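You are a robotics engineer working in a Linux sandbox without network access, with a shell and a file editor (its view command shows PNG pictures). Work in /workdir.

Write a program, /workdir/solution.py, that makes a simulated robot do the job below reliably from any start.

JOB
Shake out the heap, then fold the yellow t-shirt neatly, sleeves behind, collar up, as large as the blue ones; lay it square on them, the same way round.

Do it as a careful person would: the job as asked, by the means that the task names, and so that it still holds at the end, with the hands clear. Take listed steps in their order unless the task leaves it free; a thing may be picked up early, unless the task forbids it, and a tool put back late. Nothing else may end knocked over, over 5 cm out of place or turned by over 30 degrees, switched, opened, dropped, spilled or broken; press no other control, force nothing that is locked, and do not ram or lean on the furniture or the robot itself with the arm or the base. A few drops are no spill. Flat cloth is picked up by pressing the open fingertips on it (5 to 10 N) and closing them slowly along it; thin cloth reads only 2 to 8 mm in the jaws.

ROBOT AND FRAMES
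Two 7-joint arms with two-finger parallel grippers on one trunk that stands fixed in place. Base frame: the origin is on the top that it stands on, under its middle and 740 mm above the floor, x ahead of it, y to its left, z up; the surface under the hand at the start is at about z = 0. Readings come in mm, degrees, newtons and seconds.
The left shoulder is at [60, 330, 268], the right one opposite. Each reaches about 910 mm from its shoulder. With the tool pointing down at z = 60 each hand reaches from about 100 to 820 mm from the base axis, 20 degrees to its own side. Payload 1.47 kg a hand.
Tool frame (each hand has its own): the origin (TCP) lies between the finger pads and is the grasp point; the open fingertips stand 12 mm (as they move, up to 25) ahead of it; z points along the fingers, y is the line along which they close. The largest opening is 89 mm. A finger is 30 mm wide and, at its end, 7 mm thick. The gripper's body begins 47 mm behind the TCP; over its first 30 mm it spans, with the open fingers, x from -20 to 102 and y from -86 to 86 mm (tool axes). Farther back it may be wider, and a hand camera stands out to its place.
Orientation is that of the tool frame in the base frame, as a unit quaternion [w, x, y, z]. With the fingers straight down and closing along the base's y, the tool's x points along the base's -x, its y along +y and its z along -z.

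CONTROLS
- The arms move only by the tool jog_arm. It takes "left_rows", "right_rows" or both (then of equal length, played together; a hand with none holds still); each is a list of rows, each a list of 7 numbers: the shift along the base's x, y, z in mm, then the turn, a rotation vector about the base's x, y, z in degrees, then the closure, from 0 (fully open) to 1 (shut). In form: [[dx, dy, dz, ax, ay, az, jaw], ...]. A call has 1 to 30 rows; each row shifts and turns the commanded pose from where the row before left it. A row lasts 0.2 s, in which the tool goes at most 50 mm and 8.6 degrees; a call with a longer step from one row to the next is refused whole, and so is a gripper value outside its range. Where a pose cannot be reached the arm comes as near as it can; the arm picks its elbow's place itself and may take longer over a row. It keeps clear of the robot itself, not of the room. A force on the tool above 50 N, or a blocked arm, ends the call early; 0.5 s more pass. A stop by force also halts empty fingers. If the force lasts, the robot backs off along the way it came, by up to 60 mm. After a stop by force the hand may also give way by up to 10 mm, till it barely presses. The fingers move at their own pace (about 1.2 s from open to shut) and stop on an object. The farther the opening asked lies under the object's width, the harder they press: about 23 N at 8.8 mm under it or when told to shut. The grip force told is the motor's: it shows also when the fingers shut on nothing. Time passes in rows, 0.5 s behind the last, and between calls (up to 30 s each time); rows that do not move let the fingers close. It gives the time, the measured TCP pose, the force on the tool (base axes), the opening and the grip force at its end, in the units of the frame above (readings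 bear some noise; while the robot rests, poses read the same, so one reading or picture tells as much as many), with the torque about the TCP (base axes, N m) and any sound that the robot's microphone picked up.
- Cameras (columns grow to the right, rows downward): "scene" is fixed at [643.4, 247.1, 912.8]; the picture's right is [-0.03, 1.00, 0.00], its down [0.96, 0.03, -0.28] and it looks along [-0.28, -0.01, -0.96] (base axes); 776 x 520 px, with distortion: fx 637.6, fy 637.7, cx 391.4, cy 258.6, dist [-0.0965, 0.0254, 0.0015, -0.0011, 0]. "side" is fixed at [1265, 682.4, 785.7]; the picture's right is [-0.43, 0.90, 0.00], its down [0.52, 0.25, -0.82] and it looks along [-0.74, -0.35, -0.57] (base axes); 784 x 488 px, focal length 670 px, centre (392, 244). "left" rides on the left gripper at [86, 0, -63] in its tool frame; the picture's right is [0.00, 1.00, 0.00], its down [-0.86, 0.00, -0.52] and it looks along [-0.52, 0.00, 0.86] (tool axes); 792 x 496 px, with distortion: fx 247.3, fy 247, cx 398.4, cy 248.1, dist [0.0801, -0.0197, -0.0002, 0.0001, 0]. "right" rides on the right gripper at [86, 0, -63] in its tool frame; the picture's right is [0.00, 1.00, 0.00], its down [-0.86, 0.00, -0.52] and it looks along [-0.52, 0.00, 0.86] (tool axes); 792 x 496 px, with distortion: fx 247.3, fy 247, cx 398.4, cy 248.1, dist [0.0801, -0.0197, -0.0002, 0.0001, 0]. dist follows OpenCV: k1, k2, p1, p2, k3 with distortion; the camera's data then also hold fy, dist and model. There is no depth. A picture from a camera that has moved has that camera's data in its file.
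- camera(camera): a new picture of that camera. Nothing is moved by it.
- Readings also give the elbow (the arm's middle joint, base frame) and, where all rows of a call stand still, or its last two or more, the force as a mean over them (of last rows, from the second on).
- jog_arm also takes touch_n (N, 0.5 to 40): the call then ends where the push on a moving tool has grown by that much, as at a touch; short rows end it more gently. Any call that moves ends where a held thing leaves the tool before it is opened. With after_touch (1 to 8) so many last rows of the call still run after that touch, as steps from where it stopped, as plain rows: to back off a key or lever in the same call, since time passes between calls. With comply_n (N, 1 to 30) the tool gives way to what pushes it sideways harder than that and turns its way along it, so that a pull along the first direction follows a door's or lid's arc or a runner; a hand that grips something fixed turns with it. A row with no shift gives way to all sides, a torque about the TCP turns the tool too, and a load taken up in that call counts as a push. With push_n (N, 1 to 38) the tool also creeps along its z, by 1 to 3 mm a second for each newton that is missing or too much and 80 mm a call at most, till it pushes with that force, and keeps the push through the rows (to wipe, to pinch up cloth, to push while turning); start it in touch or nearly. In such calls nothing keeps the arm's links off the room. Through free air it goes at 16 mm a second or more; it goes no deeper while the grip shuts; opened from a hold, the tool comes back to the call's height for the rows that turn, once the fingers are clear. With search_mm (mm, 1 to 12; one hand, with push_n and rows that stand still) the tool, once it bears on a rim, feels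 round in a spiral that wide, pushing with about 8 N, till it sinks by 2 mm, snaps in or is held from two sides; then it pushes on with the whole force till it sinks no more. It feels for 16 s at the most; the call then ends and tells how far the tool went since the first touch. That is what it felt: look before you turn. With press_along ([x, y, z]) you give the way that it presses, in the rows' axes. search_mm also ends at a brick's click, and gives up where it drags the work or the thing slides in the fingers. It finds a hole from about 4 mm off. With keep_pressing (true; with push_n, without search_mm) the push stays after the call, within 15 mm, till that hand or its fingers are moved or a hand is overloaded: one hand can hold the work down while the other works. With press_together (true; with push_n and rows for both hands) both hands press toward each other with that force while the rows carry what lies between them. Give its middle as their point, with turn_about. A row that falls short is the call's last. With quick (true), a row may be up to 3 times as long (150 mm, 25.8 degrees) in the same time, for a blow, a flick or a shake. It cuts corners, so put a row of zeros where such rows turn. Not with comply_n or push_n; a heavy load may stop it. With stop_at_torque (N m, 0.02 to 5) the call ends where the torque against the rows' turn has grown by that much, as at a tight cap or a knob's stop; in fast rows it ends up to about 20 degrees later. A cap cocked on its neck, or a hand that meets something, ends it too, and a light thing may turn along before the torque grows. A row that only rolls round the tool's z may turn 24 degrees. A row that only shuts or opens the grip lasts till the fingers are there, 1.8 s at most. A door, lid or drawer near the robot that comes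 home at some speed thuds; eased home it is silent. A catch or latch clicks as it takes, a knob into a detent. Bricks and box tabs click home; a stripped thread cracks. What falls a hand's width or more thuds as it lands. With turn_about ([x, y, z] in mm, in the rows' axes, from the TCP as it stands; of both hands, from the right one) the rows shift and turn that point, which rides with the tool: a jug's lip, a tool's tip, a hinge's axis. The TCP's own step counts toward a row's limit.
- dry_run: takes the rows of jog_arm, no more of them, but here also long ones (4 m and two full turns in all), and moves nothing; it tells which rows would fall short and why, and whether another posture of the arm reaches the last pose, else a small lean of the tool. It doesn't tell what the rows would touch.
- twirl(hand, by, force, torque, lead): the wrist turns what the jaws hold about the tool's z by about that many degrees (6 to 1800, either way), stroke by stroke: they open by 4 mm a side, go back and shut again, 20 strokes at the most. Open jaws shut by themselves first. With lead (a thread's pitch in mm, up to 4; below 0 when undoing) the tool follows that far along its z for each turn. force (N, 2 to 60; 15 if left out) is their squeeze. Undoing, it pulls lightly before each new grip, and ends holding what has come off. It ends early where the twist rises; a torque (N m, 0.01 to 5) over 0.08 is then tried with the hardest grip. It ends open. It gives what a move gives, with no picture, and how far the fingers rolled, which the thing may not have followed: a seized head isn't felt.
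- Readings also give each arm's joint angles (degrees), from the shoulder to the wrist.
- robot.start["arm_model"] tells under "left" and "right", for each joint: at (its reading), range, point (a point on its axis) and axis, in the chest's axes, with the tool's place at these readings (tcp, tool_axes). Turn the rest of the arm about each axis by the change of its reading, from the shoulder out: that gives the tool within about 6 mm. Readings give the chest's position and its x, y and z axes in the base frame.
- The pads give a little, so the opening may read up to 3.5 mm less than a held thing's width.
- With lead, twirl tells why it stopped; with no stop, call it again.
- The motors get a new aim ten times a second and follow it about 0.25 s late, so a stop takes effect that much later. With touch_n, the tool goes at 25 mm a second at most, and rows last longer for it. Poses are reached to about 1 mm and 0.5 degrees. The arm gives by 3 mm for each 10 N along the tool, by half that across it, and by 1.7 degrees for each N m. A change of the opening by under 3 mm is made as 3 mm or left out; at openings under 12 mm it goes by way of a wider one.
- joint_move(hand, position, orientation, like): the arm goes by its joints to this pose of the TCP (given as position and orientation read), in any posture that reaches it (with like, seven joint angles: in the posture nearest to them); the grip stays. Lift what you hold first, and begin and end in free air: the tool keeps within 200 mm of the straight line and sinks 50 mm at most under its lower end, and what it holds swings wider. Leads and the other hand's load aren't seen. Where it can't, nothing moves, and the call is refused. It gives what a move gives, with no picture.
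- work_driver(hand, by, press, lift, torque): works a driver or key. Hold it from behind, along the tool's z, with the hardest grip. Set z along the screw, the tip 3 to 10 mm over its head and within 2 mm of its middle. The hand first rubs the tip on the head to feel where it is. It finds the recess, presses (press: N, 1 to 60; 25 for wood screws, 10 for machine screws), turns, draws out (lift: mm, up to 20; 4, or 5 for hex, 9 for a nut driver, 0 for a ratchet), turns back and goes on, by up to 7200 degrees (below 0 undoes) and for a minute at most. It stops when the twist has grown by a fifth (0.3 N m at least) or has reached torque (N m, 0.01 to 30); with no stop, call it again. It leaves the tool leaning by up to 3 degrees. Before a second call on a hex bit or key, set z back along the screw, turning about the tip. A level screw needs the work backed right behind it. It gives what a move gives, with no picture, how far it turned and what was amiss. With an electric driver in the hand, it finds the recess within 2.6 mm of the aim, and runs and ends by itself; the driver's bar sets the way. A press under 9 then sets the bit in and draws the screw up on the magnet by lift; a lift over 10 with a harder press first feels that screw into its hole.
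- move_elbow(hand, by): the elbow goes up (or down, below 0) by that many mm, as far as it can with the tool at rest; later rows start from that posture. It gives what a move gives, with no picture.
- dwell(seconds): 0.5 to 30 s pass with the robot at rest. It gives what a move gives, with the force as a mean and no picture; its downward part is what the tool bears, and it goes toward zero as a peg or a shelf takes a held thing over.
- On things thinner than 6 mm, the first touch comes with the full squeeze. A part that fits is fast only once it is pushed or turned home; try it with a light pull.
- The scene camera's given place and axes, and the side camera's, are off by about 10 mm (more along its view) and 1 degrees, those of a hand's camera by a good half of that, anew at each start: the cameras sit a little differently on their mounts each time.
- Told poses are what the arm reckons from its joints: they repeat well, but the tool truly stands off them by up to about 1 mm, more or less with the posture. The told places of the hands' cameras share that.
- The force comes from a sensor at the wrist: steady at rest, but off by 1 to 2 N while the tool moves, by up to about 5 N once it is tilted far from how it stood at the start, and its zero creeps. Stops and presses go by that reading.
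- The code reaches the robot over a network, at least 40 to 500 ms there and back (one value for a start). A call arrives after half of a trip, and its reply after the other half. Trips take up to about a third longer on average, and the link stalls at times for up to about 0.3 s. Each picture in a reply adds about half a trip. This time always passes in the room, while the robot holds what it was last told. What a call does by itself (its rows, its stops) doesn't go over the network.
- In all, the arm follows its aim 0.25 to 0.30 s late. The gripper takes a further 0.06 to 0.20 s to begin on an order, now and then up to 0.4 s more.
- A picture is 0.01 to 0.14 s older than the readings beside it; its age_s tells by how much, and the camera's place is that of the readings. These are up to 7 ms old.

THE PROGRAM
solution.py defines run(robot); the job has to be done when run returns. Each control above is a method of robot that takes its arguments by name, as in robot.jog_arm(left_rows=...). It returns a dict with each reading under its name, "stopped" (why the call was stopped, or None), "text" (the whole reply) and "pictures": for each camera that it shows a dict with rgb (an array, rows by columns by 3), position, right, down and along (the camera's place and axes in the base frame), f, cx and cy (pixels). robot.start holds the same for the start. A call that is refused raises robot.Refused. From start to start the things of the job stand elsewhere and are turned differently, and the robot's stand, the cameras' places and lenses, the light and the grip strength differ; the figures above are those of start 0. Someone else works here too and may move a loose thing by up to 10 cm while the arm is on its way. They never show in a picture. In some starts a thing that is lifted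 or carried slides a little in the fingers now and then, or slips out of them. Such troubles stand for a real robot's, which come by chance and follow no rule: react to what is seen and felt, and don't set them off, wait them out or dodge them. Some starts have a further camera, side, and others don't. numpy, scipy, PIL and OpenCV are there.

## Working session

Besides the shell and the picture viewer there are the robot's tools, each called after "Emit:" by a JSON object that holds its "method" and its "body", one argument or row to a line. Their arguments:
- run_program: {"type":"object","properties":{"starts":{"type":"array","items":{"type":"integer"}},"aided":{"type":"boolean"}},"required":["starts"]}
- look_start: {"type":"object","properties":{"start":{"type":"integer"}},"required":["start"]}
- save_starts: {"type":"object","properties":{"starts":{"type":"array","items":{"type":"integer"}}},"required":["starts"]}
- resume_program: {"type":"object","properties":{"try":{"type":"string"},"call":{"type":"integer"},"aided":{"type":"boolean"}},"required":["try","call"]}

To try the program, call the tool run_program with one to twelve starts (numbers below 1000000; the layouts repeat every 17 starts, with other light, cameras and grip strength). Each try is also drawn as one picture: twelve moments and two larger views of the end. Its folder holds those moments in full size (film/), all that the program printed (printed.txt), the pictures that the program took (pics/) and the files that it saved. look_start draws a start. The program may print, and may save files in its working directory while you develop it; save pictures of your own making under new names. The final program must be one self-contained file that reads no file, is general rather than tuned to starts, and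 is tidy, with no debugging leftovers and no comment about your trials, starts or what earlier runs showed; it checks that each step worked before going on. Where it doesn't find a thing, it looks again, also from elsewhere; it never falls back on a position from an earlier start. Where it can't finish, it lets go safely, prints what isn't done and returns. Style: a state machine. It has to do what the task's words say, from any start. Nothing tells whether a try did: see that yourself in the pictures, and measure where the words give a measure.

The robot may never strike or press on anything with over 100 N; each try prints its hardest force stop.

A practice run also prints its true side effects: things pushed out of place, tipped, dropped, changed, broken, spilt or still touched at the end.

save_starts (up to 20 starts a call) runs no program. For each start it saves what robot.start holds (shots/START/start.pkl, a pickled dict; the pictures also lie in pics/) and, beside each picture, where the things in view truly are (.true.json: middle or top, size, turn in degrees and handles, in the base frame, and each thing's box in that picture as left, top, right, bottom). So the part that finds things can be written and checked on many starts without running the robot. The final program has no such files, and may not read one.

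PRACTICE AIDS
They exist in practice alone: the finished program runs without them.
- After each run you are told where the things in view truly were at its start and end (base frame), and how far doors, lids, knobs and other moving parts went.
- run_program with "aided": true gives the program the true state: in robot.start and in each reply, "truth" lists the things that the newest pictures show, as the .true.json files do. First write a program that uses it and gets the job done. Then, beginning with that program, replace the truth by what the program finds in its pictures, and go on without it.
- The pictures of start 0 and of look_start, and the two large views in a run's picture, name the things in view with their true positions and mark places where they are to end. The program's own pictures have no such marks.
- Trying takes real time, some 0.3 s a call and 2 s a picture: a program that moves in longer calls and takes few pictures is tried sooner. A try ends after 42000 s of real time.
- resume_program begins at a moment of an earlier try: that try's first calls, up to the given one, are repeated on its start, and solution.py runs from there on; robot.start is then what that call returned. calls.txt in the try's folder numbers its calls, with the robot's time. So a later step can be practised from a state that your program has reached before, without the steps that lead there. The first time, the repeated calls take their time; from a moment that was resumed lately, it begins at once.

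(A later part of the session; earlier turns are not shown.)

```bash
cd /workdir; export OPENBLAS_NUM_THREADS=1; cat > /tmp/e1.py <<'EOF'
import sys; sys.path.insert(0,'/workdir/dev')
from ed import edit
# E1
edit('src/g_eyes.py',
('SEAM_CONTRAST = 0.033\n','SEAM_CONTRAST = 0.042               # between what a back shows at the neck and what a front does\n'),
('''    def face(self, frame):
        """Look at the open shirt's neck: 1 where its back is up, -1 where the front neckline shows."""
        for _ in range(3):
            contrast = find_neckline(self.handler.survey(ring(frame.at((0, LENGTH - 40)), 90))[:2], frame, LENGTH, 5)
            if contrast and abs(contrast - SEAM_CONTRAST) > 0.005:
                break
        return -1 if contrast > SEAM_CONTRAST else 1
''','''    def face(self, outline, frame, expected):
        """Look at the open shirt's neck: 1 where its back is up, -1 where the front neckline shows.
        The face that is expected has the benefit of the doubt."""
        nape = 300 + min(outline.extent(frame.at((out, 300)), frame.up) for out in (-20, 0, 20))
        neck, least = ring(frame.at((0, nape - 30)), 90), SEAM_CONTRAST + 0.01 * expected
        for _ in range(3):
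            contrast = find_neckline(self.handler.survey(neck)[:2], frame, nape + LENGTH - NAPE[1], 5)
            if contrast and abs(contrast - least) > 0.006:
                break
        return -1 if contrast > least else 1
'''),
# E6
('np.abs(depths[trunk]).max() / 20','np.abs(depths[trunk]).max() / 17'),
('(170000 - outline.area) / 18000','(172000 - outline.area) / 11000'),
# E4
('''def packet_flaws(outline, views, packet, room):
    """What keeps the folded shirt from being neat; each is over 1 where it will not do."""
    contrast = find_neckline(views, packet, packet.size[1] / 2, room.ground(packet.origin) + PACKET_HEIGHT + 4)
    corners = packet.corners()[~outline.grid.hidden(packet.corners(-15))]
    return {"size": np.abs(packet.size - room.pile.size).max() / 22,
            "sticking out": packet.outside(outline.rim).max() / 14,
            "corners": np.max(-outline.inside(corners), initial=0) / 40,
            "collar": 0.9 * SEAM_CONTRAST / max(contrast, 1e-3)}''',
'''def packet_box(outline, angle):
    """The rectangle of the folded shirt whose collar is at about this angle, with the collar's tips."""
    box = outline.box().facing(angle)
    return Box(box.at((0, COLLAR_TIPS / 2)), box.angle, box.size + (0, COLLAR_TIPS))


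def creased_area(view, outline, packet, height):
    """How much of the folded shirt below its collar is taken up by narrow dark lines."""
    line = np.arange(-160, 160.0)
    cells = packet.at(np.stack(np.meshgrid(line, line), -1)) + height * UP
    dark = cv2.morphologyEx(view.shade(cells, 1.6), cv2.MORPH_BLACKHAT, cv2.getStructuringElement(cv2.MORPH_ELLIPSE, (15, 15)))
    return ((dark > 0.12) & (outline.inside(cells) > 10) & (line[:, None] < packet.size[1] / 2 - 100)).sum()


def packet_flaws(outline, views, packet, size, height):
    """What keeps the folded shirt from being neat and of this size; each is over 1 where it will not do.
    The corners at its shoulders are rounder than those at its crease."""
    missing = -outline.inside(packet.corners()) * ~outline.grid.hidden(packet.corners(-15))
    contrast = find_neckline(views, packet, packet.size[1] / 2 - COLLAR_TIPS, height + 4)
    return {"size": np.abs(packet.size - size).max() / 22,
            "sticking out": packet.outside(outline.rim).max() / 14,
            "corners": (missing / [23, 23, 48, 48]).max(),
            "creases": creased_area(views[0], outline, packet, height) / 750,
            "collar": 0.72 * SEAM_CONTRAST / max(contrast, 1e-3)}'''),
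('OVERHANG = 45.0 ','COLLAR_TIPS = 8.0                   # the tips of the collar stand out so far from the folded shirt\'s edge\nOVERHANG = 45.0 '))
edit('src/a_geom.py',('''    def holds(self, pixels):''','''    def shade(self, cells, blur):
        """The logarithm of the brightness at a grid of points."""
        logs = np.log(self.rgb.mean(2, dtype=np.float32) + 5)
        return cv2.GaussianBlur(cv2.remap(logs, self.project(cells), None, cv2.INTER_CUBIC), (0, 0), blur)

    def holds(self, pixels):'''))
edit('src/d_sight.py',('''        shade = cv2.remap(np.log(view.rgb.mean(2, dtype=np.float32) + 5), view.project(cells), None, cv2.INTER_CUBIC)
        shade = cv2.GaussianBlur(shade, (0, 0), 0.7)
''','''        shade = view.shade(cells, 0.7)
'''))
edit('src/i_job.py',
('self.eyes.face(spread.frame)','self.eyes.face(self.outline, spread.frame, self.shaker.hem[1] if self.shaker.hem else 0)'),
('''        self.packet, self.expected = self.outline.box().facing(self.packet.angle), self.outline.points
        misfit, flaws = self.carrier.misfit(self.packet), packet_flaws(self.outline, views[:2], self.packet, self.room)
''','''        self.packet, self.expected = packet_box(self.outline, self.packet.angle), self.outline.points
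        misfit, size = self.carrier.misfit(self.packet), self.room.pile.size - (0 if self.moves else WIDENING, 0)
        flaws = packet_flaws(self.outline, views[:2], self.packet, size, self.room.ground(self.packet.origin) + PACKET_HEIGHT)
'''),
('STOPGAPS = (','WIDENING = 14.0         # the folded shirt grows so much wider on its way to the pile\nSTOPGAPS = ('))
# E2
edit('src/b_arm.py',
('STRAIGHT_ELBOW = 26.0','STRAIGHT_ELBOW = 29.0'),
('''        self.limits = np.radians(model["range"])
''','''        self.limits = np.radians(model["range"])
        self.limits[3, 0] = np.radians(STRAIGHT_ELBOW)
'''),
('spare[..., 3] = np.minimum(spare[..., 3], (np.degrees(q[..., 3]) - STRAIGHT_ELBOW) / 2)',
 'spare[..., 3] = np.minimum(np.degrees(limits[3, 1] - q[..., 3]), 1.75 + np.maximum(spare[..., 3], 0) / 2)'),
('''.any(1))
        self.play''','''.any(1))
        self.wanted = {hand: frames[self.leads] for hand, frames in self.wanted.items()}
        self.play'''),
# E3
('''            cloth = left[..., -1:, :2] + np.linspace(0, 1, 6)[:, None] * (right - left)[..., -1:, :2]
''','''            middle, across = (left + right)[..., -1:, :2] / 2, (right - left)[..., -1:, :2]
            cloth = middle + np.linspace(-0.5, 0.5, 7)[:, None] * across * np.maximum(NARROWEST / norm(across), 1)[..., None]
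'''),
('(-70, 0, 36)','(-72, 0, 30)'),
('OWN_MARGIN = 12.0 ','NARROWEST = 225.0   # what two hands carry is at least so wide\nOWN_MARGIN = 12.0 '))
edit('src/f_plans.py',
('''    down = leaning_key(place, yaw, -24 * ahead, base, (26, 26, swing))
    beyond = place + stroke * ahead
    return [down, Key(beyond + 2 * UP, yaw, lean=down.lean), leaning_key(beyond + HOVER * UP, yaw, -12 * ahead, base, (35, 35, swing + 10))]
''','''    beyond = place + stroke * ahead
    return [leaning_key(place, yaw, -24 * ahead, base, (26, 26, swing)), Key(beyond + 2 * UP, yaw),
            leaning_key(beyond + HOVER * UP, yaw, -12 * ahead, base, (35, 35, swing + 10))]
'''),
('''        keys += [key(goal, turn, hang + DRAG, top, (12, 12, 8, 4)), key(goal, turn, hang + DRAG, 0.88 * hang + far),
                 key(goal, turn, 0.55 * hang + DRAG, 0.45 * hang + max(far, near)), key(goal, turn, 10 + DRAG, near + 34)]
''','''        keys += [key(goal, turn, local[1], top + 30, (40, 40, 20, 20))] if gate else []
        keys += [key(goal, turn, hang + DRAG, top, (12, 12, 8, 4)), key(goal, turn, hang + DRAG, 0.88 * hang + far, (8, 8, 0, 0)),
                 key(goal, turn, 0.55 * hang + DRAG, 0.45 * hang + max(far, near), (8, 8, 0, 0)), key(goal, turn, 10 + DRAG, near + 34)]
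'''),
# E5
('''np.c_[outs, 15 + np.minimum(''','''np.c_[outs, OVERRUN + np.minimum('''),
('''        starts = frames.at([(-hold.span / 2, hold.trail + 15), (hold.span / 2, hold.trail + 15)])
        cramped += (np.maximum(60 - handler.room.from_walls(starts), 0) ** 2).sum(1) / 300
''','''        starts = frames.at([(-hold.span / 2, hold.trail + OVERRUN), (hold.span / 2, hold.trail + OVERRUN)])
        cramped += (np.maximum(60 - handler.room.from_walls(starts), 0) ** 2).sum(1) / 300
        if len(hands) == 1:     # what slips from a single hand is to fall on the table
            cramped += (np.maximum(130 - handler.room.on_table(starts[:, 0]), 0) / 30) ** 2
'''),
('''they hold its corners at this slant
''','''they hold its corners at this slant
OVERRUN = 35.0                  # the laid cloth ends so far beyond the hands
'''))
edit('src/e_moves.py',('''        places = np.array([body.pose(hand)[0] for hand in held])
        if held and places[:, 2].min() > HOVER + 20:
            shifts = np.concatenate([np.linspace(0, self.room_for(held, 240 * way), 5) for way in heading(np.arange(0, 360, 30))])
            inside = np.minimum(self.free(places.mean(0) + shifts, 0, 80), 190)
            Rows(body, held).by(shifts[(inside - norm(shifts) / 8).argmax()] + UP).play()
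            Rows(body, held).by(self.room_for(held, (HOVER - places[:, 2].min()) * UP) + UP).play()
''','''        if held and min(body.pose(hand)[0][2] for hand in held) > HOVER + 20:
            for share in (0.3, 0.5, 1, 0):
                places = np.array([body.pose(hand)[0] for hand in held])
                shifts = np.concatenate([np.linspace(0, self.room_for(held, 240 * way), 5) for way in heading(np.arange(0, 360, 30))])
                inside = np.minimum(self.free(places.mean(0) + shifts, 0, 80), 190)
                Rows(body, held).by(shifts[(inside - norm(shifts) / 8).argmax()] + UP).play()
                Rows(body, held).by(self.room_for(held, share * (HOVER - places[:, 2].min()) * UP) + UP).play()
'''))
edit('dev/b1.py',('''        def fc(frame):
            r=face(frame)''','''        def fc(o,frame,e):
            r=face(o,frame,e)'''))
edit('dev/hooks.py',("packet_flaws(s.outline,[v for v,_ in s.outline.grid.layers],b,s.room)","packet_flaws(s.outline,[v for v,_ in s.outline.grid.layers],b,p.size,s.room.ground(b.origin)+PACKET_HEIGHT)"))
EOF
python /tmp/e1.py; cat dev/lib.py | head -30; cat > /tmp/p7.py <<'EOF'
import sys; sys.path.insert(0,'/tmp'); sys.path.insert(0,'/workdir/dev')
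from p6 import *
for no,n,o,b,views,room,T in packs():
    p=packet_box(o,b.angle); f=packet_flaws(o,views,p,room.pile.size,room.ground(p.origin)+PACKET_HEIGHT)
    print(no,n,p.size.round(),T and np.round(T['size'][:2]),' '.join('%s %.2f'%(k[:4],v) for k,v in f.items()),'onpile' if room.ground(p.origin)>30 else '')
EOF
python /tmp/p7.py
```

```text
import glob,pickle,json,sys,time
exec(compile(''.join(open(f).read() for f in sorted(glob.glob('/workdir/src/[a-z]_*.py'))),'/tmp/all_src.py','exec'))
open('/tmp/all_src.py','w').write(''.join(open(f).read() for f in sorted(glob.glob('/workdir/src/[a-z]_*.py'))))
np.set_printoptions(precision=1,suppress=True,linewidth=160)
ROOMS={**{i:(45,1019,442) for i in(0,1,8,11)},**{i:(-45,519,543) for i in(3,4,5,12,13,16)},**{i:(-45,618,542) for i in(2,6,7,10)},9:(-45,718,543),14:(135,310,440),15:(45,420,440)}
def start(i): return pickle.load(open(f'/workdir/shots/{i}/start.pkl','rb'))
def arms_of(s): return {h:Arm(s['arm_model'][h],np.array(s['chest position']),h=='left') for h in HANDS}
def loadview(f):
    p=json.load(open(f.replace('.png','.json'))); p['rgb']=cv2.imread(f)[...,::-1].copy(); return View(p)
def recs(f):
    with open(f,'rb') as fh:
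        while True:
            try: yield pickle.load(fh)
            except EOFError: returnTraceback (most recent call last):
  File "/tmp/p7.py", line 5, in <module>
    print(no,n,p.size.round(),T and np.round(T['size'][:2]),' '.join('%s %.2f'%(k[:4],v) for k,v in f.items()),'onpile' if room.ground(p.origin)>30 else '')
                                             ~^^^^^^^^
KeyError: 'size'
```

```bash
cd /workdir; export OPENBLAS_NUM_THREADS=1; sed -i "s/T and np.round(T\['size'\]\[:2\])/T and T.get('size','')/" /tmp/p7.py; python /tmp/p7.py
```

```text
3 276 [207. 238.]  size 0.38 stic 0.26 corn 0.41 crea 0.00 coll 0.34 
3 296 [206. 212.]  size 1.44 stic 0.59 corn 0.47 crea 0.00 coll 0.47 onpile
3 301 [206. 212.]  size 1.44 stic 0.62 corn 0.49 crea 0.00 coll 0.49 onpile
3 314 [200. 232.]  size 0.69 stic 0.38 corn 0.38 crea 0.63 coll 0.66 onpile
36 192 [228. 240.]  size 0.60 stic 0.09 corn 0.53 crea 0.00 coll 0.53 
36 227 [243. 242.]  size 1.29 stic 0.40 corn 0.73 crea 0.08 coll 0.35 onpile
36 247 [251. 236.]  size 1.63 stic 0.39 corn 0.74 crea 0.03 coll 0.39 onpile
36 263 [250. 240.]  size 1.59 stic 0.29 corn 0.75 crea 0.06 coll 0.54 onpile
36 288 [250. 240.]  size 1.61 stic 0.26 corn 0.68 crea 0.01 coll 0.35 onpile
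43 261 [221. 235.]  size 0.40 stic 0.15 corn 0.53 crea 0.10 coll 0.40 
43 291 [234. 234.]  size 0.85 stic 0.40 corn 0.65 crea 0.05 coll 0.39 onpile
35 159 [232. 238.]  size 0.78 stic 0.09 corn 0.63 crea 0.01 coll 0.51 
35 177 [231. 241.]  size 0.71 stic 0.31 corn 0.50 crea 0.01 coll 0.41 onpile
35 193 [229. 240.]  size 0.63 stic 0.31 corn 0.60 crea 0.00 coll 0.42 onpile
35 212 [229. 233.]  size 0.64 stic 0.35 corn 0.56 crea 0.09 coll 0.46 onpile
35 228 [233. 240.]  size 0.82 stic 0.22 corn 0.71 crea 0.00 coll 0.42 onpile
35 240 [244. 243.]  size 1.34 stic 0.20 corn 0.85 crea 0.00 coll 0.40 onpile
35 451 [232. 216.]  size 1.26 stic 0.16 corn 0.58 crea 0.58 coll 0.40 
35 468 [231. 236.]  size 0.72 stic 0.39 corn 0.62 crea 0.00 coll 0.39 onpile
35 483 [233. 231.]  size 0.81 stic 0.37 corn 0.58 crea 0.02 coll 0.44 onpile
34 235 [224. 235.]  size 0.43 stic 0.13 corn 0.41 crea 0.00 coll 0.47 
34 253 [225. 232.]  size 0.55 stic 0.74 corn 0.43 crea 0.08 coll 0.41 onpile
34 274 [233. 235.]  size 0.81 stic 1.09 corn 0.37 crea 0.00 coll 0.39 onpile
34 290 [238. 236.]  size 1.06 stic 0.19 corn 0.39 crea 0.03 coll 0.38 onpile
34 309 [242. 241.]  size 1.23 stic 1.01 corn 0.46 crea 0.01 coll 0.35 onpile
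34 324 [240. 238.]  size 1.12 stic 0.41 corn 0.53 crea 0.22 coll 0.36 onpile
34 343 [246. 243.]  size 1.43 stic 1.02 corn 0.54 crea 0.05 coll 0.35 onpile
34 360 [251. 237.]  size 1.63 stic 0.79 corn 0.49 crea 0.58 coll 0.35 onpile
111 192 [208. 233.]  size 0.48 stic 0.12 corn 0.46 crea 0.03 coll 0.51 
111 212 [226. 241.]  size 0.50 stic 0.66 corn 1.31 crea 1.66 coll 0.42 onpile
111 235 [234. 250.]  size 0.86 stic 0.71 corn 1.50 crea 1.31 coll 0.41 onpile
113 287 [210. 247.]  size 0.22 stic 0.33 corn 0.68 crea 0.00 coll 0.39 
113 304 [223. 236.]  size 0.38 stic 0.35 corn 0.51 crea 0.00 coll 0.42 onpile
106 239 [185. 238.]  size 1.37 stic 0.14 corn 0.34 crea 0.27 coll 0.41 
```

```bash
cd /workdir; export OPENBLAS_NUM_THREADS=1; time python /tmp/s1.py; cat dev/mock.py | head -80
```

```text
"""stand-in robot with the local cloth and drawn pictures"""
import sys; sys.path.insert(0,'/workdir/dev')
import acts,draw,gen,cloth,os
from lib import *
from mock0 import Kin,Refused
from spots import true_pile
def band():
    out=[]
    for front in(0,1):
        im=np.ones((500,560),'u1')
        for s in(1,-1): cv2.polylines(im,[(np.array(cloth.neckline(front))*[s,1]+[280,10]).round().astype('i4')],False,0,1)
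        out.append(1-.25*(cv2.distanceTransform(im,cv2.DIST_L2,5)<2))
    return np.concatenate(out).astype('f4')
BAND=band()
class Mock(Kin):
    def __init__(s,i,seed=0,state='heap',slip=0.):
        super().__init__(i); s.rng=r=np.random.default_rng(seed+i); s.pile=s.room.pile=true_pile(i); s.slip=slip
        s.c=gen.Cloth(16.5,int(r.integers(20)),ell=float(os.environ.get('ELL',0)) or r.uniform(11,15),mu=r.uniform(.4,.6),mug=.45,th=2.6,soft=.1); acts.heap(s.c,r)
        y=[t for t in s.truth if 'yellow' in t['name']]; at=np.array(y[0]['centre'])*[1,1,0]
        s.c.set(s.c.x[:,:3]-np.r_[s.c.x[:,:2].mean(0),0]+at); s.c.boxes([(s.pile.origin,np.array([s.pile.side,s.pile.up,UP]),[*(s.pile.size/2-12),29],12)])
        s.err={k:(r.normal(size=3)*(6 if k=='scene' else 3.3),spin(r.normal(size=3)*np.radians(.6 if k=='scene' else .33))) for k in('scene',*HANDS)}
        s.held={}; s.lag={}; s.awake=False; s.sq={h:0. for h in HANDS}
    def tip(s,h): return [a[0] for a in s.arms[h].pose(s.q[h][None])]
    def reply(s,stopped=None):
        r=super().reply(stopped); r['truth']=[]
        for h in HANDS:
            p,R=s.tip(h); r[h+'_position']=(p-TIP*R[:,2]).tolist(); r[h+'_width']=max(s.w[h],3.5*(h in s.c.pins))
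        return r
    def step(s,T):
        s.t+=T
        if not s.c.pins and s.c.speed<3 and not s.awake: return
        s.awake=False
        for _ in range(max(int(round(T/.05)),1)):
            for h in s.c.pins:
                p,R=s.tip(h); a=s.lag[h]; a[0]+=(p-a[0])*.38; a[1]+=(a[0]-a[1])*.38; a[2]=spin(.25*turn_between(a[2],R))@a[2]
                s.sq[h]+=(np.clip(1-s.w[h]/s.held[h],0,1)-s.sq[h])*.4
            s.c.advance(.05,{h:(s.lag[h][1],s.lag[h][2],s.sq[h]) for h in s.c.pins})
    def jog_arm(s,left_rows=None,right_rows=None,quick=False,push_n=None,touch_n=None,**k):
        rows={h:np.array(r) for h,r in(('left',left_rows),('right',right_rows)) if r is not None}; n=len(next(iter(rows.values())))
        assert n<=30 and not(quick and push_n); cmd={h:s.tip(h) for h in rows}; stop=None
        def go(h):
            q,m=s.arms[h].follow(s.q[h][None],*cmd[h],4); s.q[h]=q[0]
            if m[0]>10: print('   MOCK miss',h,m)
        if push_n:
            for h in rows:
                p,R=cmd[h]; g=41.*(s.pile.outside(p)<0); z=s.c.layers(p)[0]; p[2]=g+max((z[0]-g)*.45 if len(z) else 0,3); go(h)
                s.c.grab(h,p.copy(),R,s.w[h]); s.held[h]=s.w[h]; s.lag[h]=[p.copy(),p.copy(),R]; s.sq[h]=0.
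        for j in range(n):
            parts=4 if touch_n else 1
            for _ in range(parts):
                for h,r in rows.items():
                    assert norm(r[j,:3])<=50*(1+2*quick) and norm(r[j,3:6])<=8.6*(1+2*quick) and 0<=r[j,6]<=1,r[j]
                    p,R=cmd[h]; R2=spin(np.radians(r[j,3:6])/parts)@R; cmd[h]=[p+r[j,:3]/parts+TIP*(R2-R)[:,2],R2]; go(h); w=89*(1-r[j,6])
                    if h in s.c.pins and (w>s.w[h]+1 and w>20 or cmd[h][0][2]>60 and s.rng.random()<s.slip):
                        s.c.drop(h); s.awake=True
                        if w<5: stop='the held thing left the tool'
                    s.w[h]=w
                s.check('jog'); s.step(.1 if touch_n else .2)
                if touch_n and len(s.c.pins)==2:
                    u=unit(cmd['left'][0]-cmd['right'][0])
                    if acts.tension(s.c,'right')@u-acts.tension(s.c,'left')@u>1.1: stop='touch'
                if stop: break
            if stop: break
        s.step(.5); return s.reply(stop)
    def joint_move(s,hand,position,orientation,like):
        assert not s.c.pins; r=super().joint_move(hand,position,orientation,like); s.c.settle(1.); s.c.speed=0; return r
    def camera(s,camera):
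        p=dict(s.start['pictures'][camera]); p.pop('dist',None); p.pop('fy',None)
        if camera in HANDS:
            P,R=s.tip(camera); ax=CAMERA_AXES@R.T; p.update(position=P+R@CAMERA_PLACE,right=ax[0],down=ax[1],along=ax[2])
        v=View(p); eye=v.position+s.err[camera][0]; H,W=p['rgb'].shape[:2]; u,w=np.meshgrid(np.arange(W),np.arange(H))
        ray=(np.stack([(u-p['cx'])/p['f'],(w-p['cy'])/p['f'],1+0*u],-1)@v.axes@s.err[camera][1]).astype('f4'); ok=ray[...,2]<-.02
        hit=lambda z:eye+ray*((z-eye[2])/np.minimum(ray[...,2:],-.02)); g=hit(0.)
        im=np.where((ok&(s.room.on_table(g)>0))[...,None],[130,120,100],[110,110,110]).astype('f4'); zp=np.full((H,W),-1.)
        for z in(2,14,26,38):
            q=hit(z); m=ok&(s.pile.outside(q)<0); zp[m]=z; im[m]=np.array([70,95,135])*(.8 if z<38 else 1)
        loc=s.pile.local(q)-[0,s.pile.size[1]/2-4]; im[m&(np.abs(norm(loc)-62)<2)]*=.8
        x=s.c.x[:,:3]; pr=eye[:2]+(x[:,:2]-eye[:2])*eye[2]/np.maximum(eye[2]-x[:,2:],20); o=pr.min(0)-10; size=min(int((pr.max(0)-o).max()/2)+10,700)
        z,a,b,_=draw.geometry(s.c,s.c.x,o,2.,size,eye,0.); n=np.abs(b[...,2])/(norm(b[...,:3])+1e-6)
        lum=(.55+.45*n)*cv2.remap(BAND,np.stack([a[...,0]+280,a[...,1]+10+500*(a[...,3]>1.5)],-1).astype('f4'),None,cv2.INTER_LINEAR)
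real	0m17.760s
user	0m16.496s
sys	0m1.224s
```

View /tmp/m.jpg

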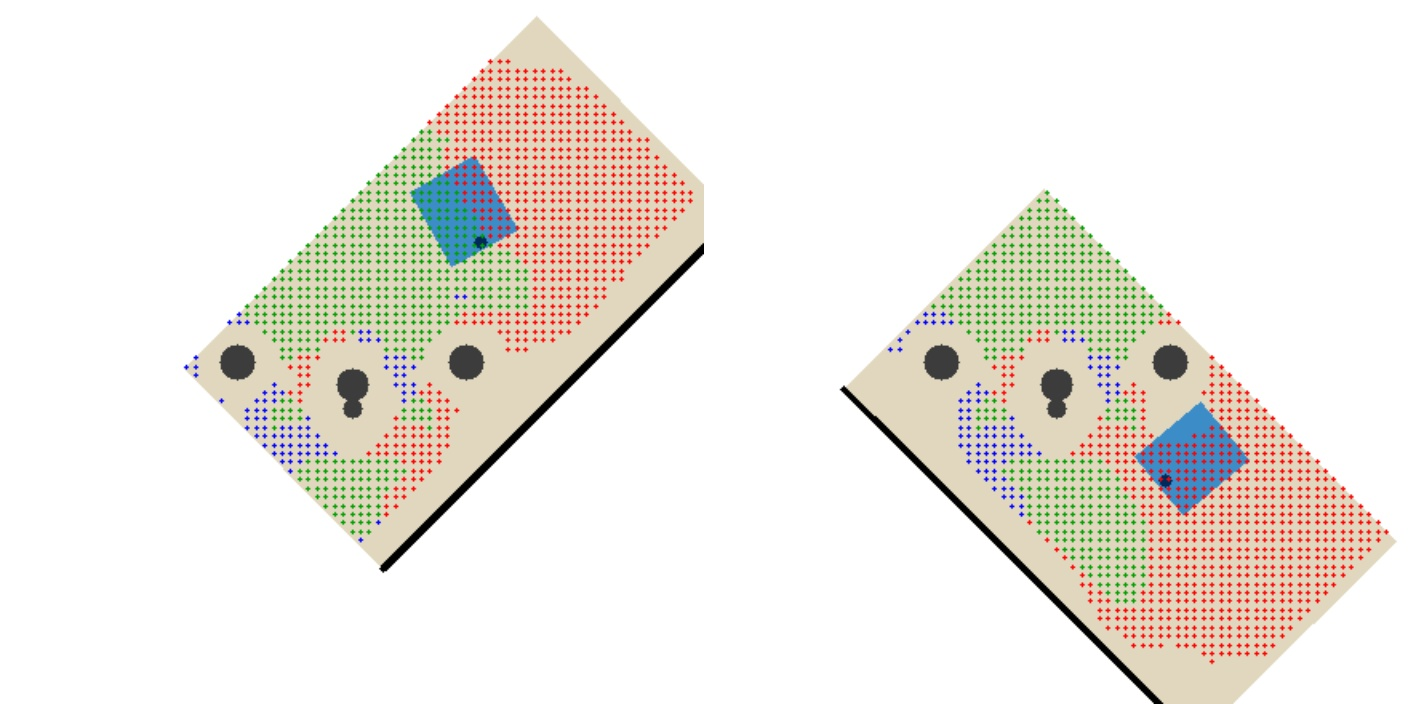

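```bash
cd /workdir; export OPENBLAS_NUM_THREADS=1; cat > /tmp/s2.py <<'EOF'
import sys; sys.path.insert(0,'/workdir/dev')
from spots import *
i=int(sys.argv[1]); h=handler(i); room=h.room; folder,carrier=Folder(h,SIZE),Carrier(h,SIZE)
u, v, angle = np.meshgrid(np.arange(room.end - TABLE_LENGTH, room.end, 20.0),np.arange(room.wall - TABLE_DEPTH, room.wall, 20.0), np.arange(0, 360, 8.0))
F = Frame(u.reshape(-1, 1) * room.axes[0] + v.reshape(-1, 1) * room.axes[1], angle.ravel())
F=F[h.free(F.at([(0, 20), (0, 150), (0, 260),(0,440)])).min(1) > 20]
F=F[h.free(F.at(TRUNK[::3])).min(1) > 0]
outline = pattern()[::3]; beyond = np.maximum(np.abs(outline[:, 0]) - 135, 0)
gaps = h.free(F.at(outline), 0.7 * beyond, beyond); cr=((np.maximum(25 - gaps, 0) / 14) ** 2 + (np.maximum(25 - h.free(F.at(outline)), 0) / 50) ** 2).max(1)
F,cr=F[cr<40],cr[cr<40]
def paths(held, targets): return [F.at([a, np.add(a, b) / 2, b]) + [[0, 0, 5], [0, 0, 60], [0, 0, 15]] for a, b in zip(held, targets)]
both=lambda a,b:np.minimum(h.pair_cost(a,b),h.pair_cost(b,a))
half=both(*paths([(85, 425), (-85, 425)], [(85, 20), (-85, 20)])); S=[]
for side in (1, -1):
    pair = paths([(side * 150, 16), (side * 235, 345)], [(side * 30, 16), (side * -55, 345)])
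    S+=[both(*pair),sum(np.minimum(*(reach.path_cost(path) for reach in h.reach.values())) for path in pair)]
cc=carrier.cost(Box(F.at((0,112)),F.angle+180,SIZE)); tot=cr+half+np.minimum(S[0],S[1]+12)+np.minimum(S[2],S[3]+12)+cc
tot2=cr+half+np.minimum(S[0],S[1]+12)+np.minimum(S[2],S[3]+12)
ims=[];done=[]
for k in np.argsort(tot2):
    if any(norm(F.origin[k]-o)<70 and abs(wrap(F.angle[k]-a))<20 for o,a in done): continue
    done.append((F.origin[k],F.angle[k])); print(F.origin[k][:2].round(),F.angle[k],'cramp %.0f half %.0f sides'%(cr[k],half[k]),[round(s[k]) for s in S],'carry %.0f'%cc[k])
    im,px=canvas(h); cv2.polylines(im,[px(F[k].at(pattern()))],True,(0,150,200),2); cv2.putText(im,str(len(done)),(5,25),0,.8,(0,0,0),2); ims.append(im[:,:])
    if len(done)==8: break
sheet(ims,4); import shutil; shutil.copy('/tmp/m.jpg',f'/tmp/s{i}.jpg'); pickle.dump(done,open(f'/tmp/s{i}.pkl','wb'))
EOF
python /tmp/s2.py 14 > /tmp/o14.txt & python /tmp/s2.py 15 > /tmp/o15.txt; wait; cat /tmp/o14.txt; echo; cat /tmp/o15.txt; python -c "
import cv2,numpy as np
cv2.imwrite('/tmp/m.jpg',np.vstack([cv2.imread('/tmp/s14.jpg'),cv2.imread('/tmp/s15.jpg')]))"
```

```text
[ 503. -141.] 144.0 cramp 14 half 14 sides [1, 0, 3, 3] carry 29
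[532. -57.] 200.0 cramp 9 half 15 sides [6, 6, 5, 2] carry 31
[150. 212.] 304.0 cramp 12 half 3 sides [29, 10, 3, 1] carry 11
[221. 198.] 272.0 cramp 11 half 5 sides [43, 10, 3, 0] carry 11
[ 447. -198.] 128.0 cramp 11 half 8 sides [1, 0, 21, 19] carry 27
[320. 127.] 256.0 cramp 6 half 21 sides [37, 4, 2, 1] carry 16
[489.  14.] 216.0 cramp 3 half 9 sides [38, 38, 4, 3] carry 31
[419.  57.] 240.0 cramp 8 half 26 sides [22, 7, 3, 3] carry 30

[ 219. -199.] 88.0 cramp 12 half 5 sides [3, 0, 43, 10] carry 11
[ 148. -214.] 64.0 cramp 10 half 5 sides [4, 1, 48, 13] carry 10
[-219.  -44.] 224.0 cramp 7 half 20 sides [10, 10, 35, 4] carry 18
[-601. -256.] 24.0 cramp 4 half 9 sides [25, 4, 25, 23] carry 12
[ 290. -157.] 104.0 cramp 8 half 20 sides [3, 1, 32, 15] carry 17
[445. 140.] 224.0 cramp 13 half 13 sides [24, 24, 8, 1] carry 19
[148. 267.] 288.0 cramp 4 half 18 sides [53, 20, 7, 5] carry 37
[-530. -185.] 280.0 cramp 2 half 41 sides [41, 5, 3, 1] carry 42
```

View /tmp/m.jpg

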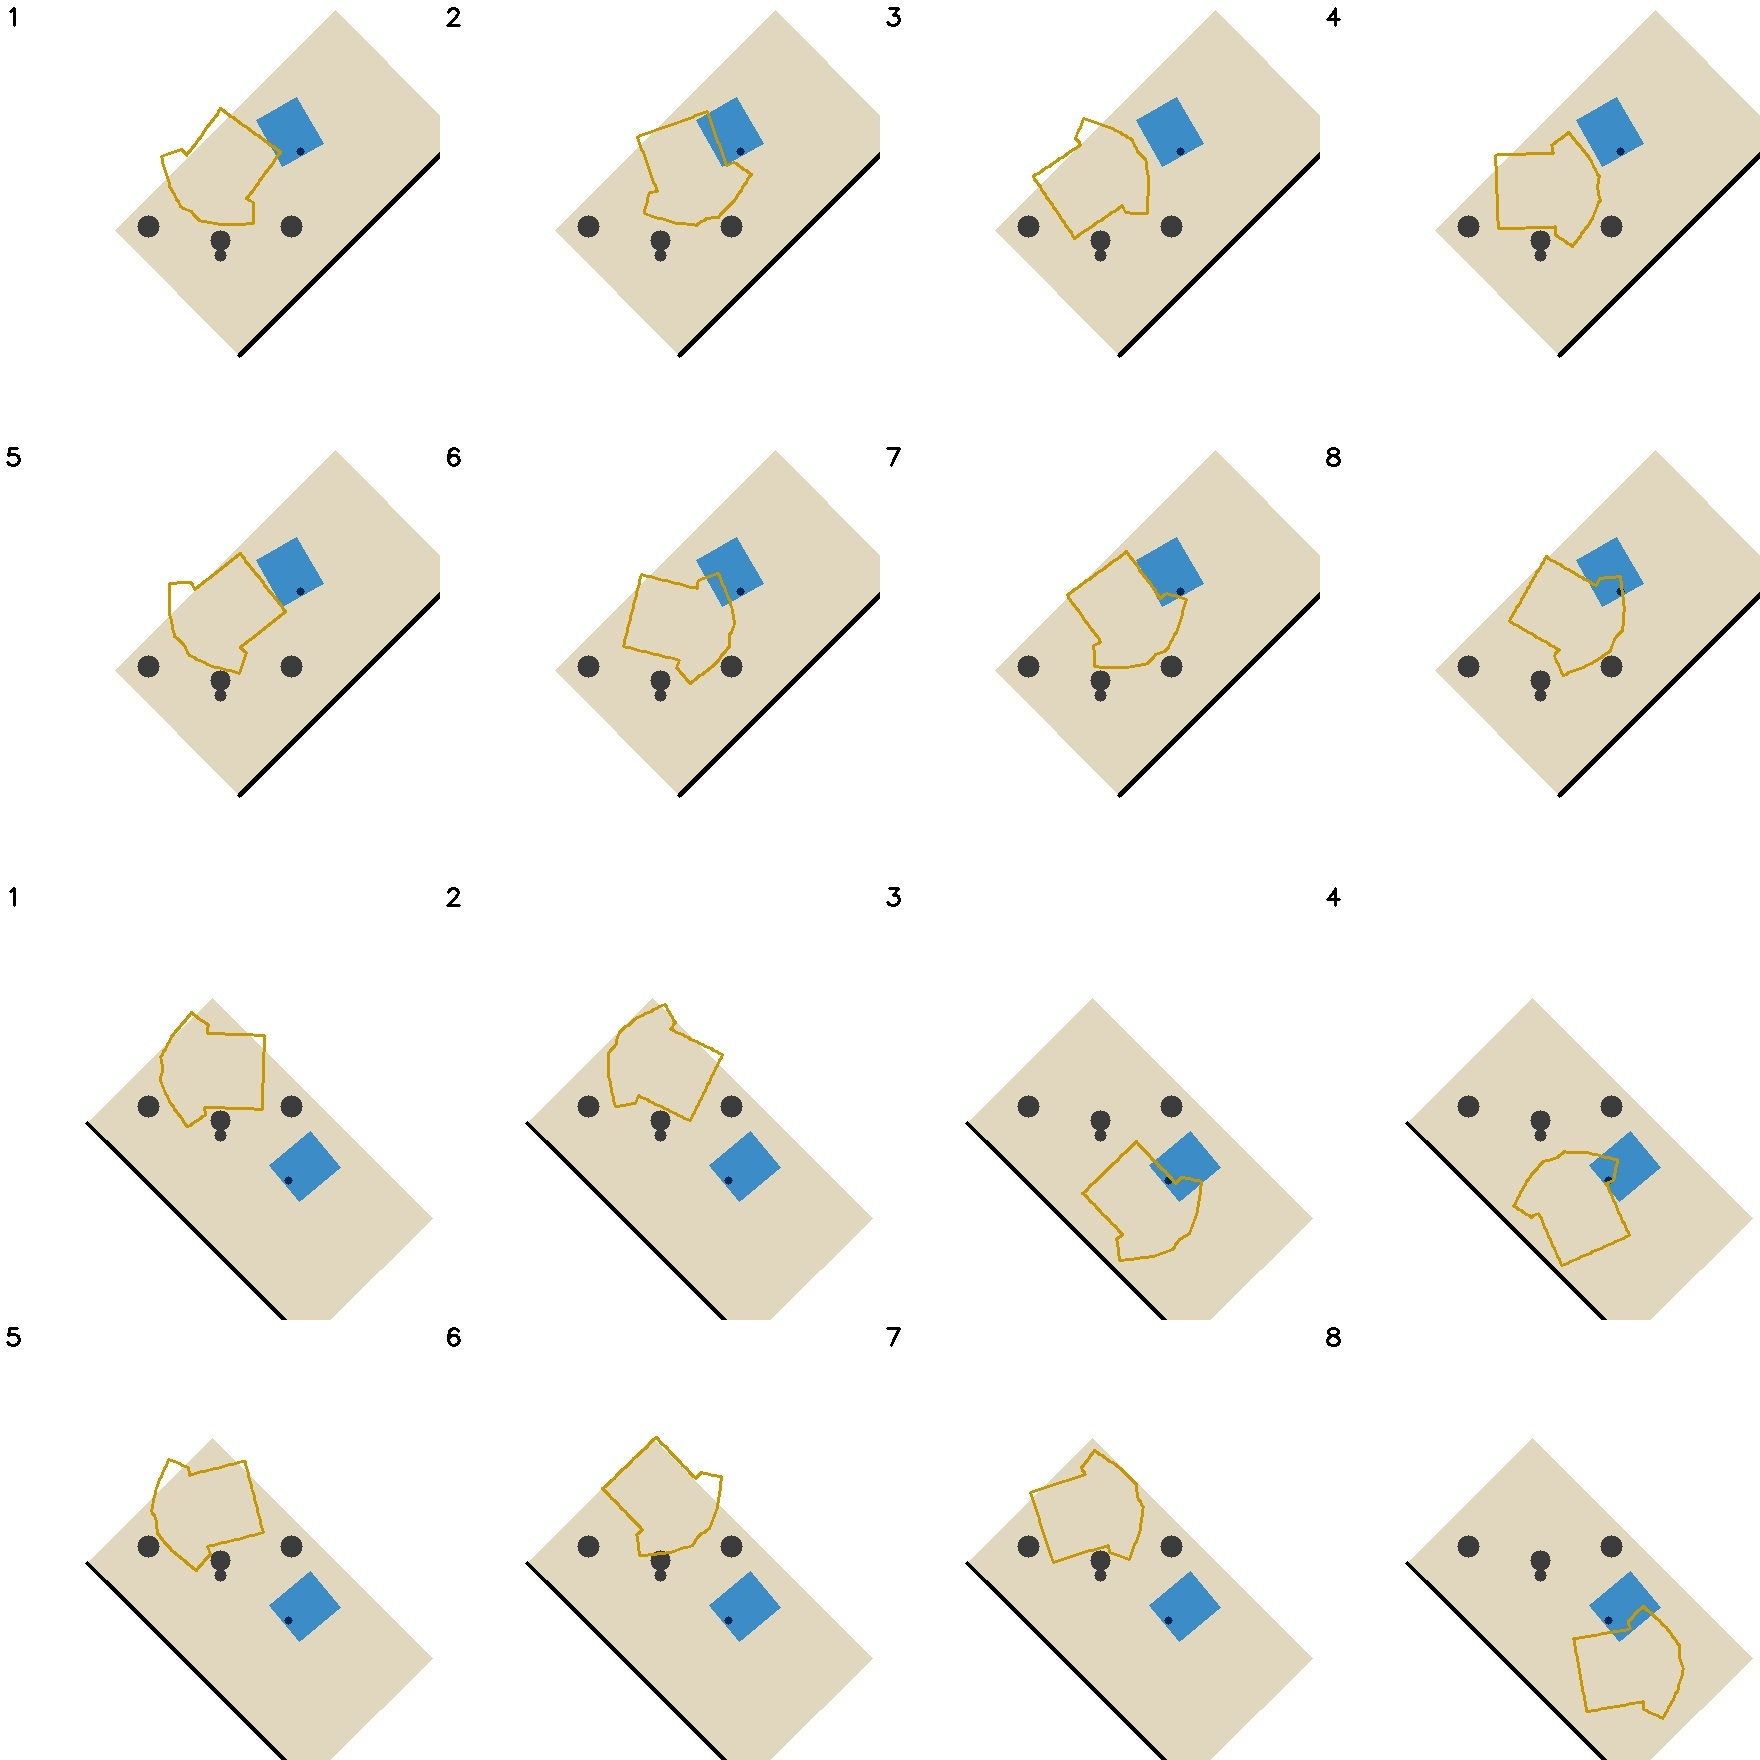

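```bash
cd /workdir; export OPENBLAS_NUM_THREADS=1; cat > /tmp/s3.py <<'EOF'
import sys; sys.path.insert(0,'/workdir/dev')
from spots import *
i=int(sys.argv[1]); h=handler(i); room=h.room; folder,carrier=Folder(h,SIZE),Carrier(h,SIZE)
for x,y,a in eval(sys.argv[2]):
    frame=Frame([x,y,0],a); folds={}; line=folder.width/2; print((x,y,a),end=' '); t=time.time()
    for side in (1,-1):
        try: cs=folder.side(drawn(frame.at(pattern(folds))), frame, side, line, bool(folds)); print('side',['%s%.0f'%(''.join(k[0] for k in c.hands),c.strain) for c in cs],end=' ')
        except NoWay: print('side',side,'NO',end=' ')
        folds[side]=line
    try: c,packet=folder.half(drawn(frame.at(pattern(folds))),frame); print('half %.0f'%c.strain,end=' ')
    except NoWay: print('half NO',end=' '); packet=Box(frame.at((0,112)),a+180,SIZE)
    try:
        for _ in range(4):
            if carrier.misfit(packet)<10: break
            m=carrier.plan(drawn(packet.corners()),packet); packet=m.goal; print('lift' if m.lifted else 'draw','%.0f'%m.course.strain,'misfit %.0f'%carrier.misfit(packet),end=' ')
    except NoWay: print('carry NO',end=' ')
    print('%.0fs'%(time.time()-t),flush=True)
EOF
python /tmp/s3.py 14 "[(150,212,304),(221,198,272),(185,205,288),(447,-198,128),(480,-160,138),(130,-250,48)]" > /tmp/o14.txt & python /tmp/s3.py 15 "[(219,-199,88),(148,-214,64),(185,-205,76),(290,-157,104),(445,140,224),(-219,-44,224)]" > /tmp/o15.txt; wait; cat /tmp/o14.txt; echo; cat /tmp/o15.txt
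```

```text
(150, 212, 304) side ['lr5'] side -1 NO half 0 lift 0 misfit 0 8s
(221, 198, 272) side ['r1', 'l3'] side -1 NO half NO lift 0 misfit 0 15s
(185, 205, 288) side ['r0', 'r5'] side -1 NO half 4 lift 0 misfit 0 9s
(447, -198, 128) side 1 NO side -1 NO half 0 carry NO 3s
(480, -160, 138) side 1 NO side -1 NO half 5 carry NO 4s
(130, -250, 48) side 1 NO side ['lr3'] half 1 lift 2 misfit 0 13s

(219, -199, 88) side 1 NO side ['l1', 'r0'] half NO carry NO 88s
(148, -214, 64) side 1 NO side ['l0', 'l5'] half 3 lift 0 misfit 151 draw 2 misfit 0 76s
(185, -205, 76) side 1 NO side ['l1', 'r7'] half 5 lift 2 misfit 0 14s
(290, -157, 104) side 1 NO side ['l0', 'r2'] half NO lift 1 misfit 40 draw 0 misfit 0 64s
(445, 140, 224) side 1 NO side -1 NO half 2 carry NO 52s
(-219, -44, 224) side 1 NO side -1 NO half NO lift 2 misfit 40 draw 0 misfit 0 17s
```

```bash
cd /workdir; export OPENBLAS_NUM_THREADS=1; cat > /tmp/s4.py <<'EOF'
import sys; sys.path.insert(0,'/workdir/dev')
from spots import *
i=int(sys.argv[1]); h=handler(i); room=h.room; folder,carrier=Folder(h,SIZE),Carrier(h,SIZE)
u, v, angle = np.meshgrid(np.arange(-700,700, 12.0),np.arange(-700,500, 12.0), np.arange(0, 360, 5.0))
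F = Frame(np.stack([u.ravel(),v.ravel(),0*u.ravel()],1), angle.ravel())
for p in ((0,20),(0,440),(100,100),(-100,100),(100,400),(-100,400)): F=F[h.free(F.at(p))>5]
F=F[np.minimum(*[r.cost(F.at((0,20))+10*UP) for r in h.reach.values()])<30]
F=F[np.maximum(*[r.cost(F.at((0,230))+10*UP) for r in h.reach.values()])<35]
G=[(161,16),(-161,16),(250,340),(-250,340),(85,440),(-85,440)]
m=np.minimum((h.footing(F.at(G),30)-18).min(1),h.free(F.at(pattern()[::2]),500,0).min(1)+20)
F,m=F[m>-25],m[m>-25]
def paths(held, targets): return [F.at([a, np.add(a, b) / 2, b]) + [[0, 0, 5], [0, 0, 60], [0, 0, 15]] for a, b in zip(held, targets)]
both=lambda a,b:np.minimum(h.pair_cost(a,b),h.pair_cost(b,a))
half=both(*paths([(85, 425), (-85, 425)], [(85, 20), (-85, 20)])); S=[]
for side in (1, -1):
    pair = paths([(side * 150, 16), (side * 235, 345)], [(side * 30, 16), (side * -55, 345)])
    S+=[both(*pair),sum(np.minimum(*(reach.path_cost(path) for reach in h.reach.values())) for path in pair)]
cc=carrier.cost(Box(F.at((0,112)),F.angle+180,SIZE))
tot2=half+np.minimum(S[0],S[1]+12)+np.minimum(S[2],S[3]+12)
ims=[];done=[]
for k in np.argsort(0.5*tot2-m):
    if any(norm(F.origin[k]-o)<70 and abs(wrap(F.angle[k]-a))<20 for o,a in done): continue
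    done.append((F.origin[k],F.angle[k])); print(len(done),F.origin[k][:2].round(),F.angle[k],'margin %.0f half %.0f sides'%(m[k],half[k]),[round(s[k]) for s in S],'carry %.0f'%cc[k])
    im,px=canvas(h); cv2.polylines(im,[px(F[k].at(pattern()))],True,(0,150,200),2); cv2.putText(im,str(len(done)),(5,25),0,.8,(0,0,0),2); ims.append(im[:,:])
    if len(done)==8: break
while len(ims)%4: ims.append(ims[0]*0)
cv2.imwrite(f'/tmp/s{i}.jpg',np.vstack([np.hstack(ims[j:j+4]) for j in range(0,len(ims),4)]))
EOF
python /tmp/s4.py 14 > /tmp/o14.txt & python /tmp/s4.py 15 > /tmp/o15.txt; wait; cat /tmp/o14.txt; echo; cat /tmp/o15.txt; python -c "
import cv2,numpy as np
cv2.imwrite('/tmp/m.jpg',cv2.resize(np.vstack([cv2.imread('/tmp/s14.jpg'),cv2.imread('/tmp/s15.jpg')]),None,fx=.75,fy=.75))"
```

```text
1 [ 380. -136.] 300.0 margin 60 half 40 sides [0, 0, 0, 0] carry 12
2 [ 644. -172.] 225.0 margin 47 half 3 sides [3, 2, 40, 0] carry 24
3 [ 308. -460.] 30.0 margin 48 half 2 sides [40, 0, 9, 2] carry 3
4 [ 344. -484.] 50.0 margin 38 half 6 sides [40, 0, 8, 4] carry 4
5 [ 284. -388.] 15.0 margin 38 half 3 sides [24, 2, 9, 1] carry 1
6 [ 572. -136.] 245.0 margin 31 half 13 sides [6, 6, 5, 0] carry 30
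7 [ 416. -532.] 70.0 margin 33 half 16 sides [40, 0, 5, 1] carry 13
8 [ 692. -328.] 180.0 margin 28 half 9 sides [9, 0, 40, 0] carry 31

1 [-100. -592.] 130.0 margin 39 half 43 sides [41, 5, 40, 1] carry 42
2 [-244. -136.] 275.0 margin 35 half 41 sides [9, 2, 35, 12] carry 52
3 [128. 236.] 300.0 margin 17 half 11 sides [40, 16, 7, 4] carry 16
4 [-160. -592.] 110.0 margin 29 half 47 sides [35, 5, 40, 1] carry 41
5 [-316. -160.] 285.0 margin 23 half 41 sides [6, 1, 43, 12] carry 31
6 [176. 248.] 280.0 margin 9 half 15 sides [46, 18, 4, 1] carry 28
7 [ 176. -172.] 75.0 margin 6 half 7 sides [3, 0, 52, 22] carry 6
8 [-148.   80.] 355.0 margin 54 half 89 sides [40, 39, 12, 12] carry 86
```

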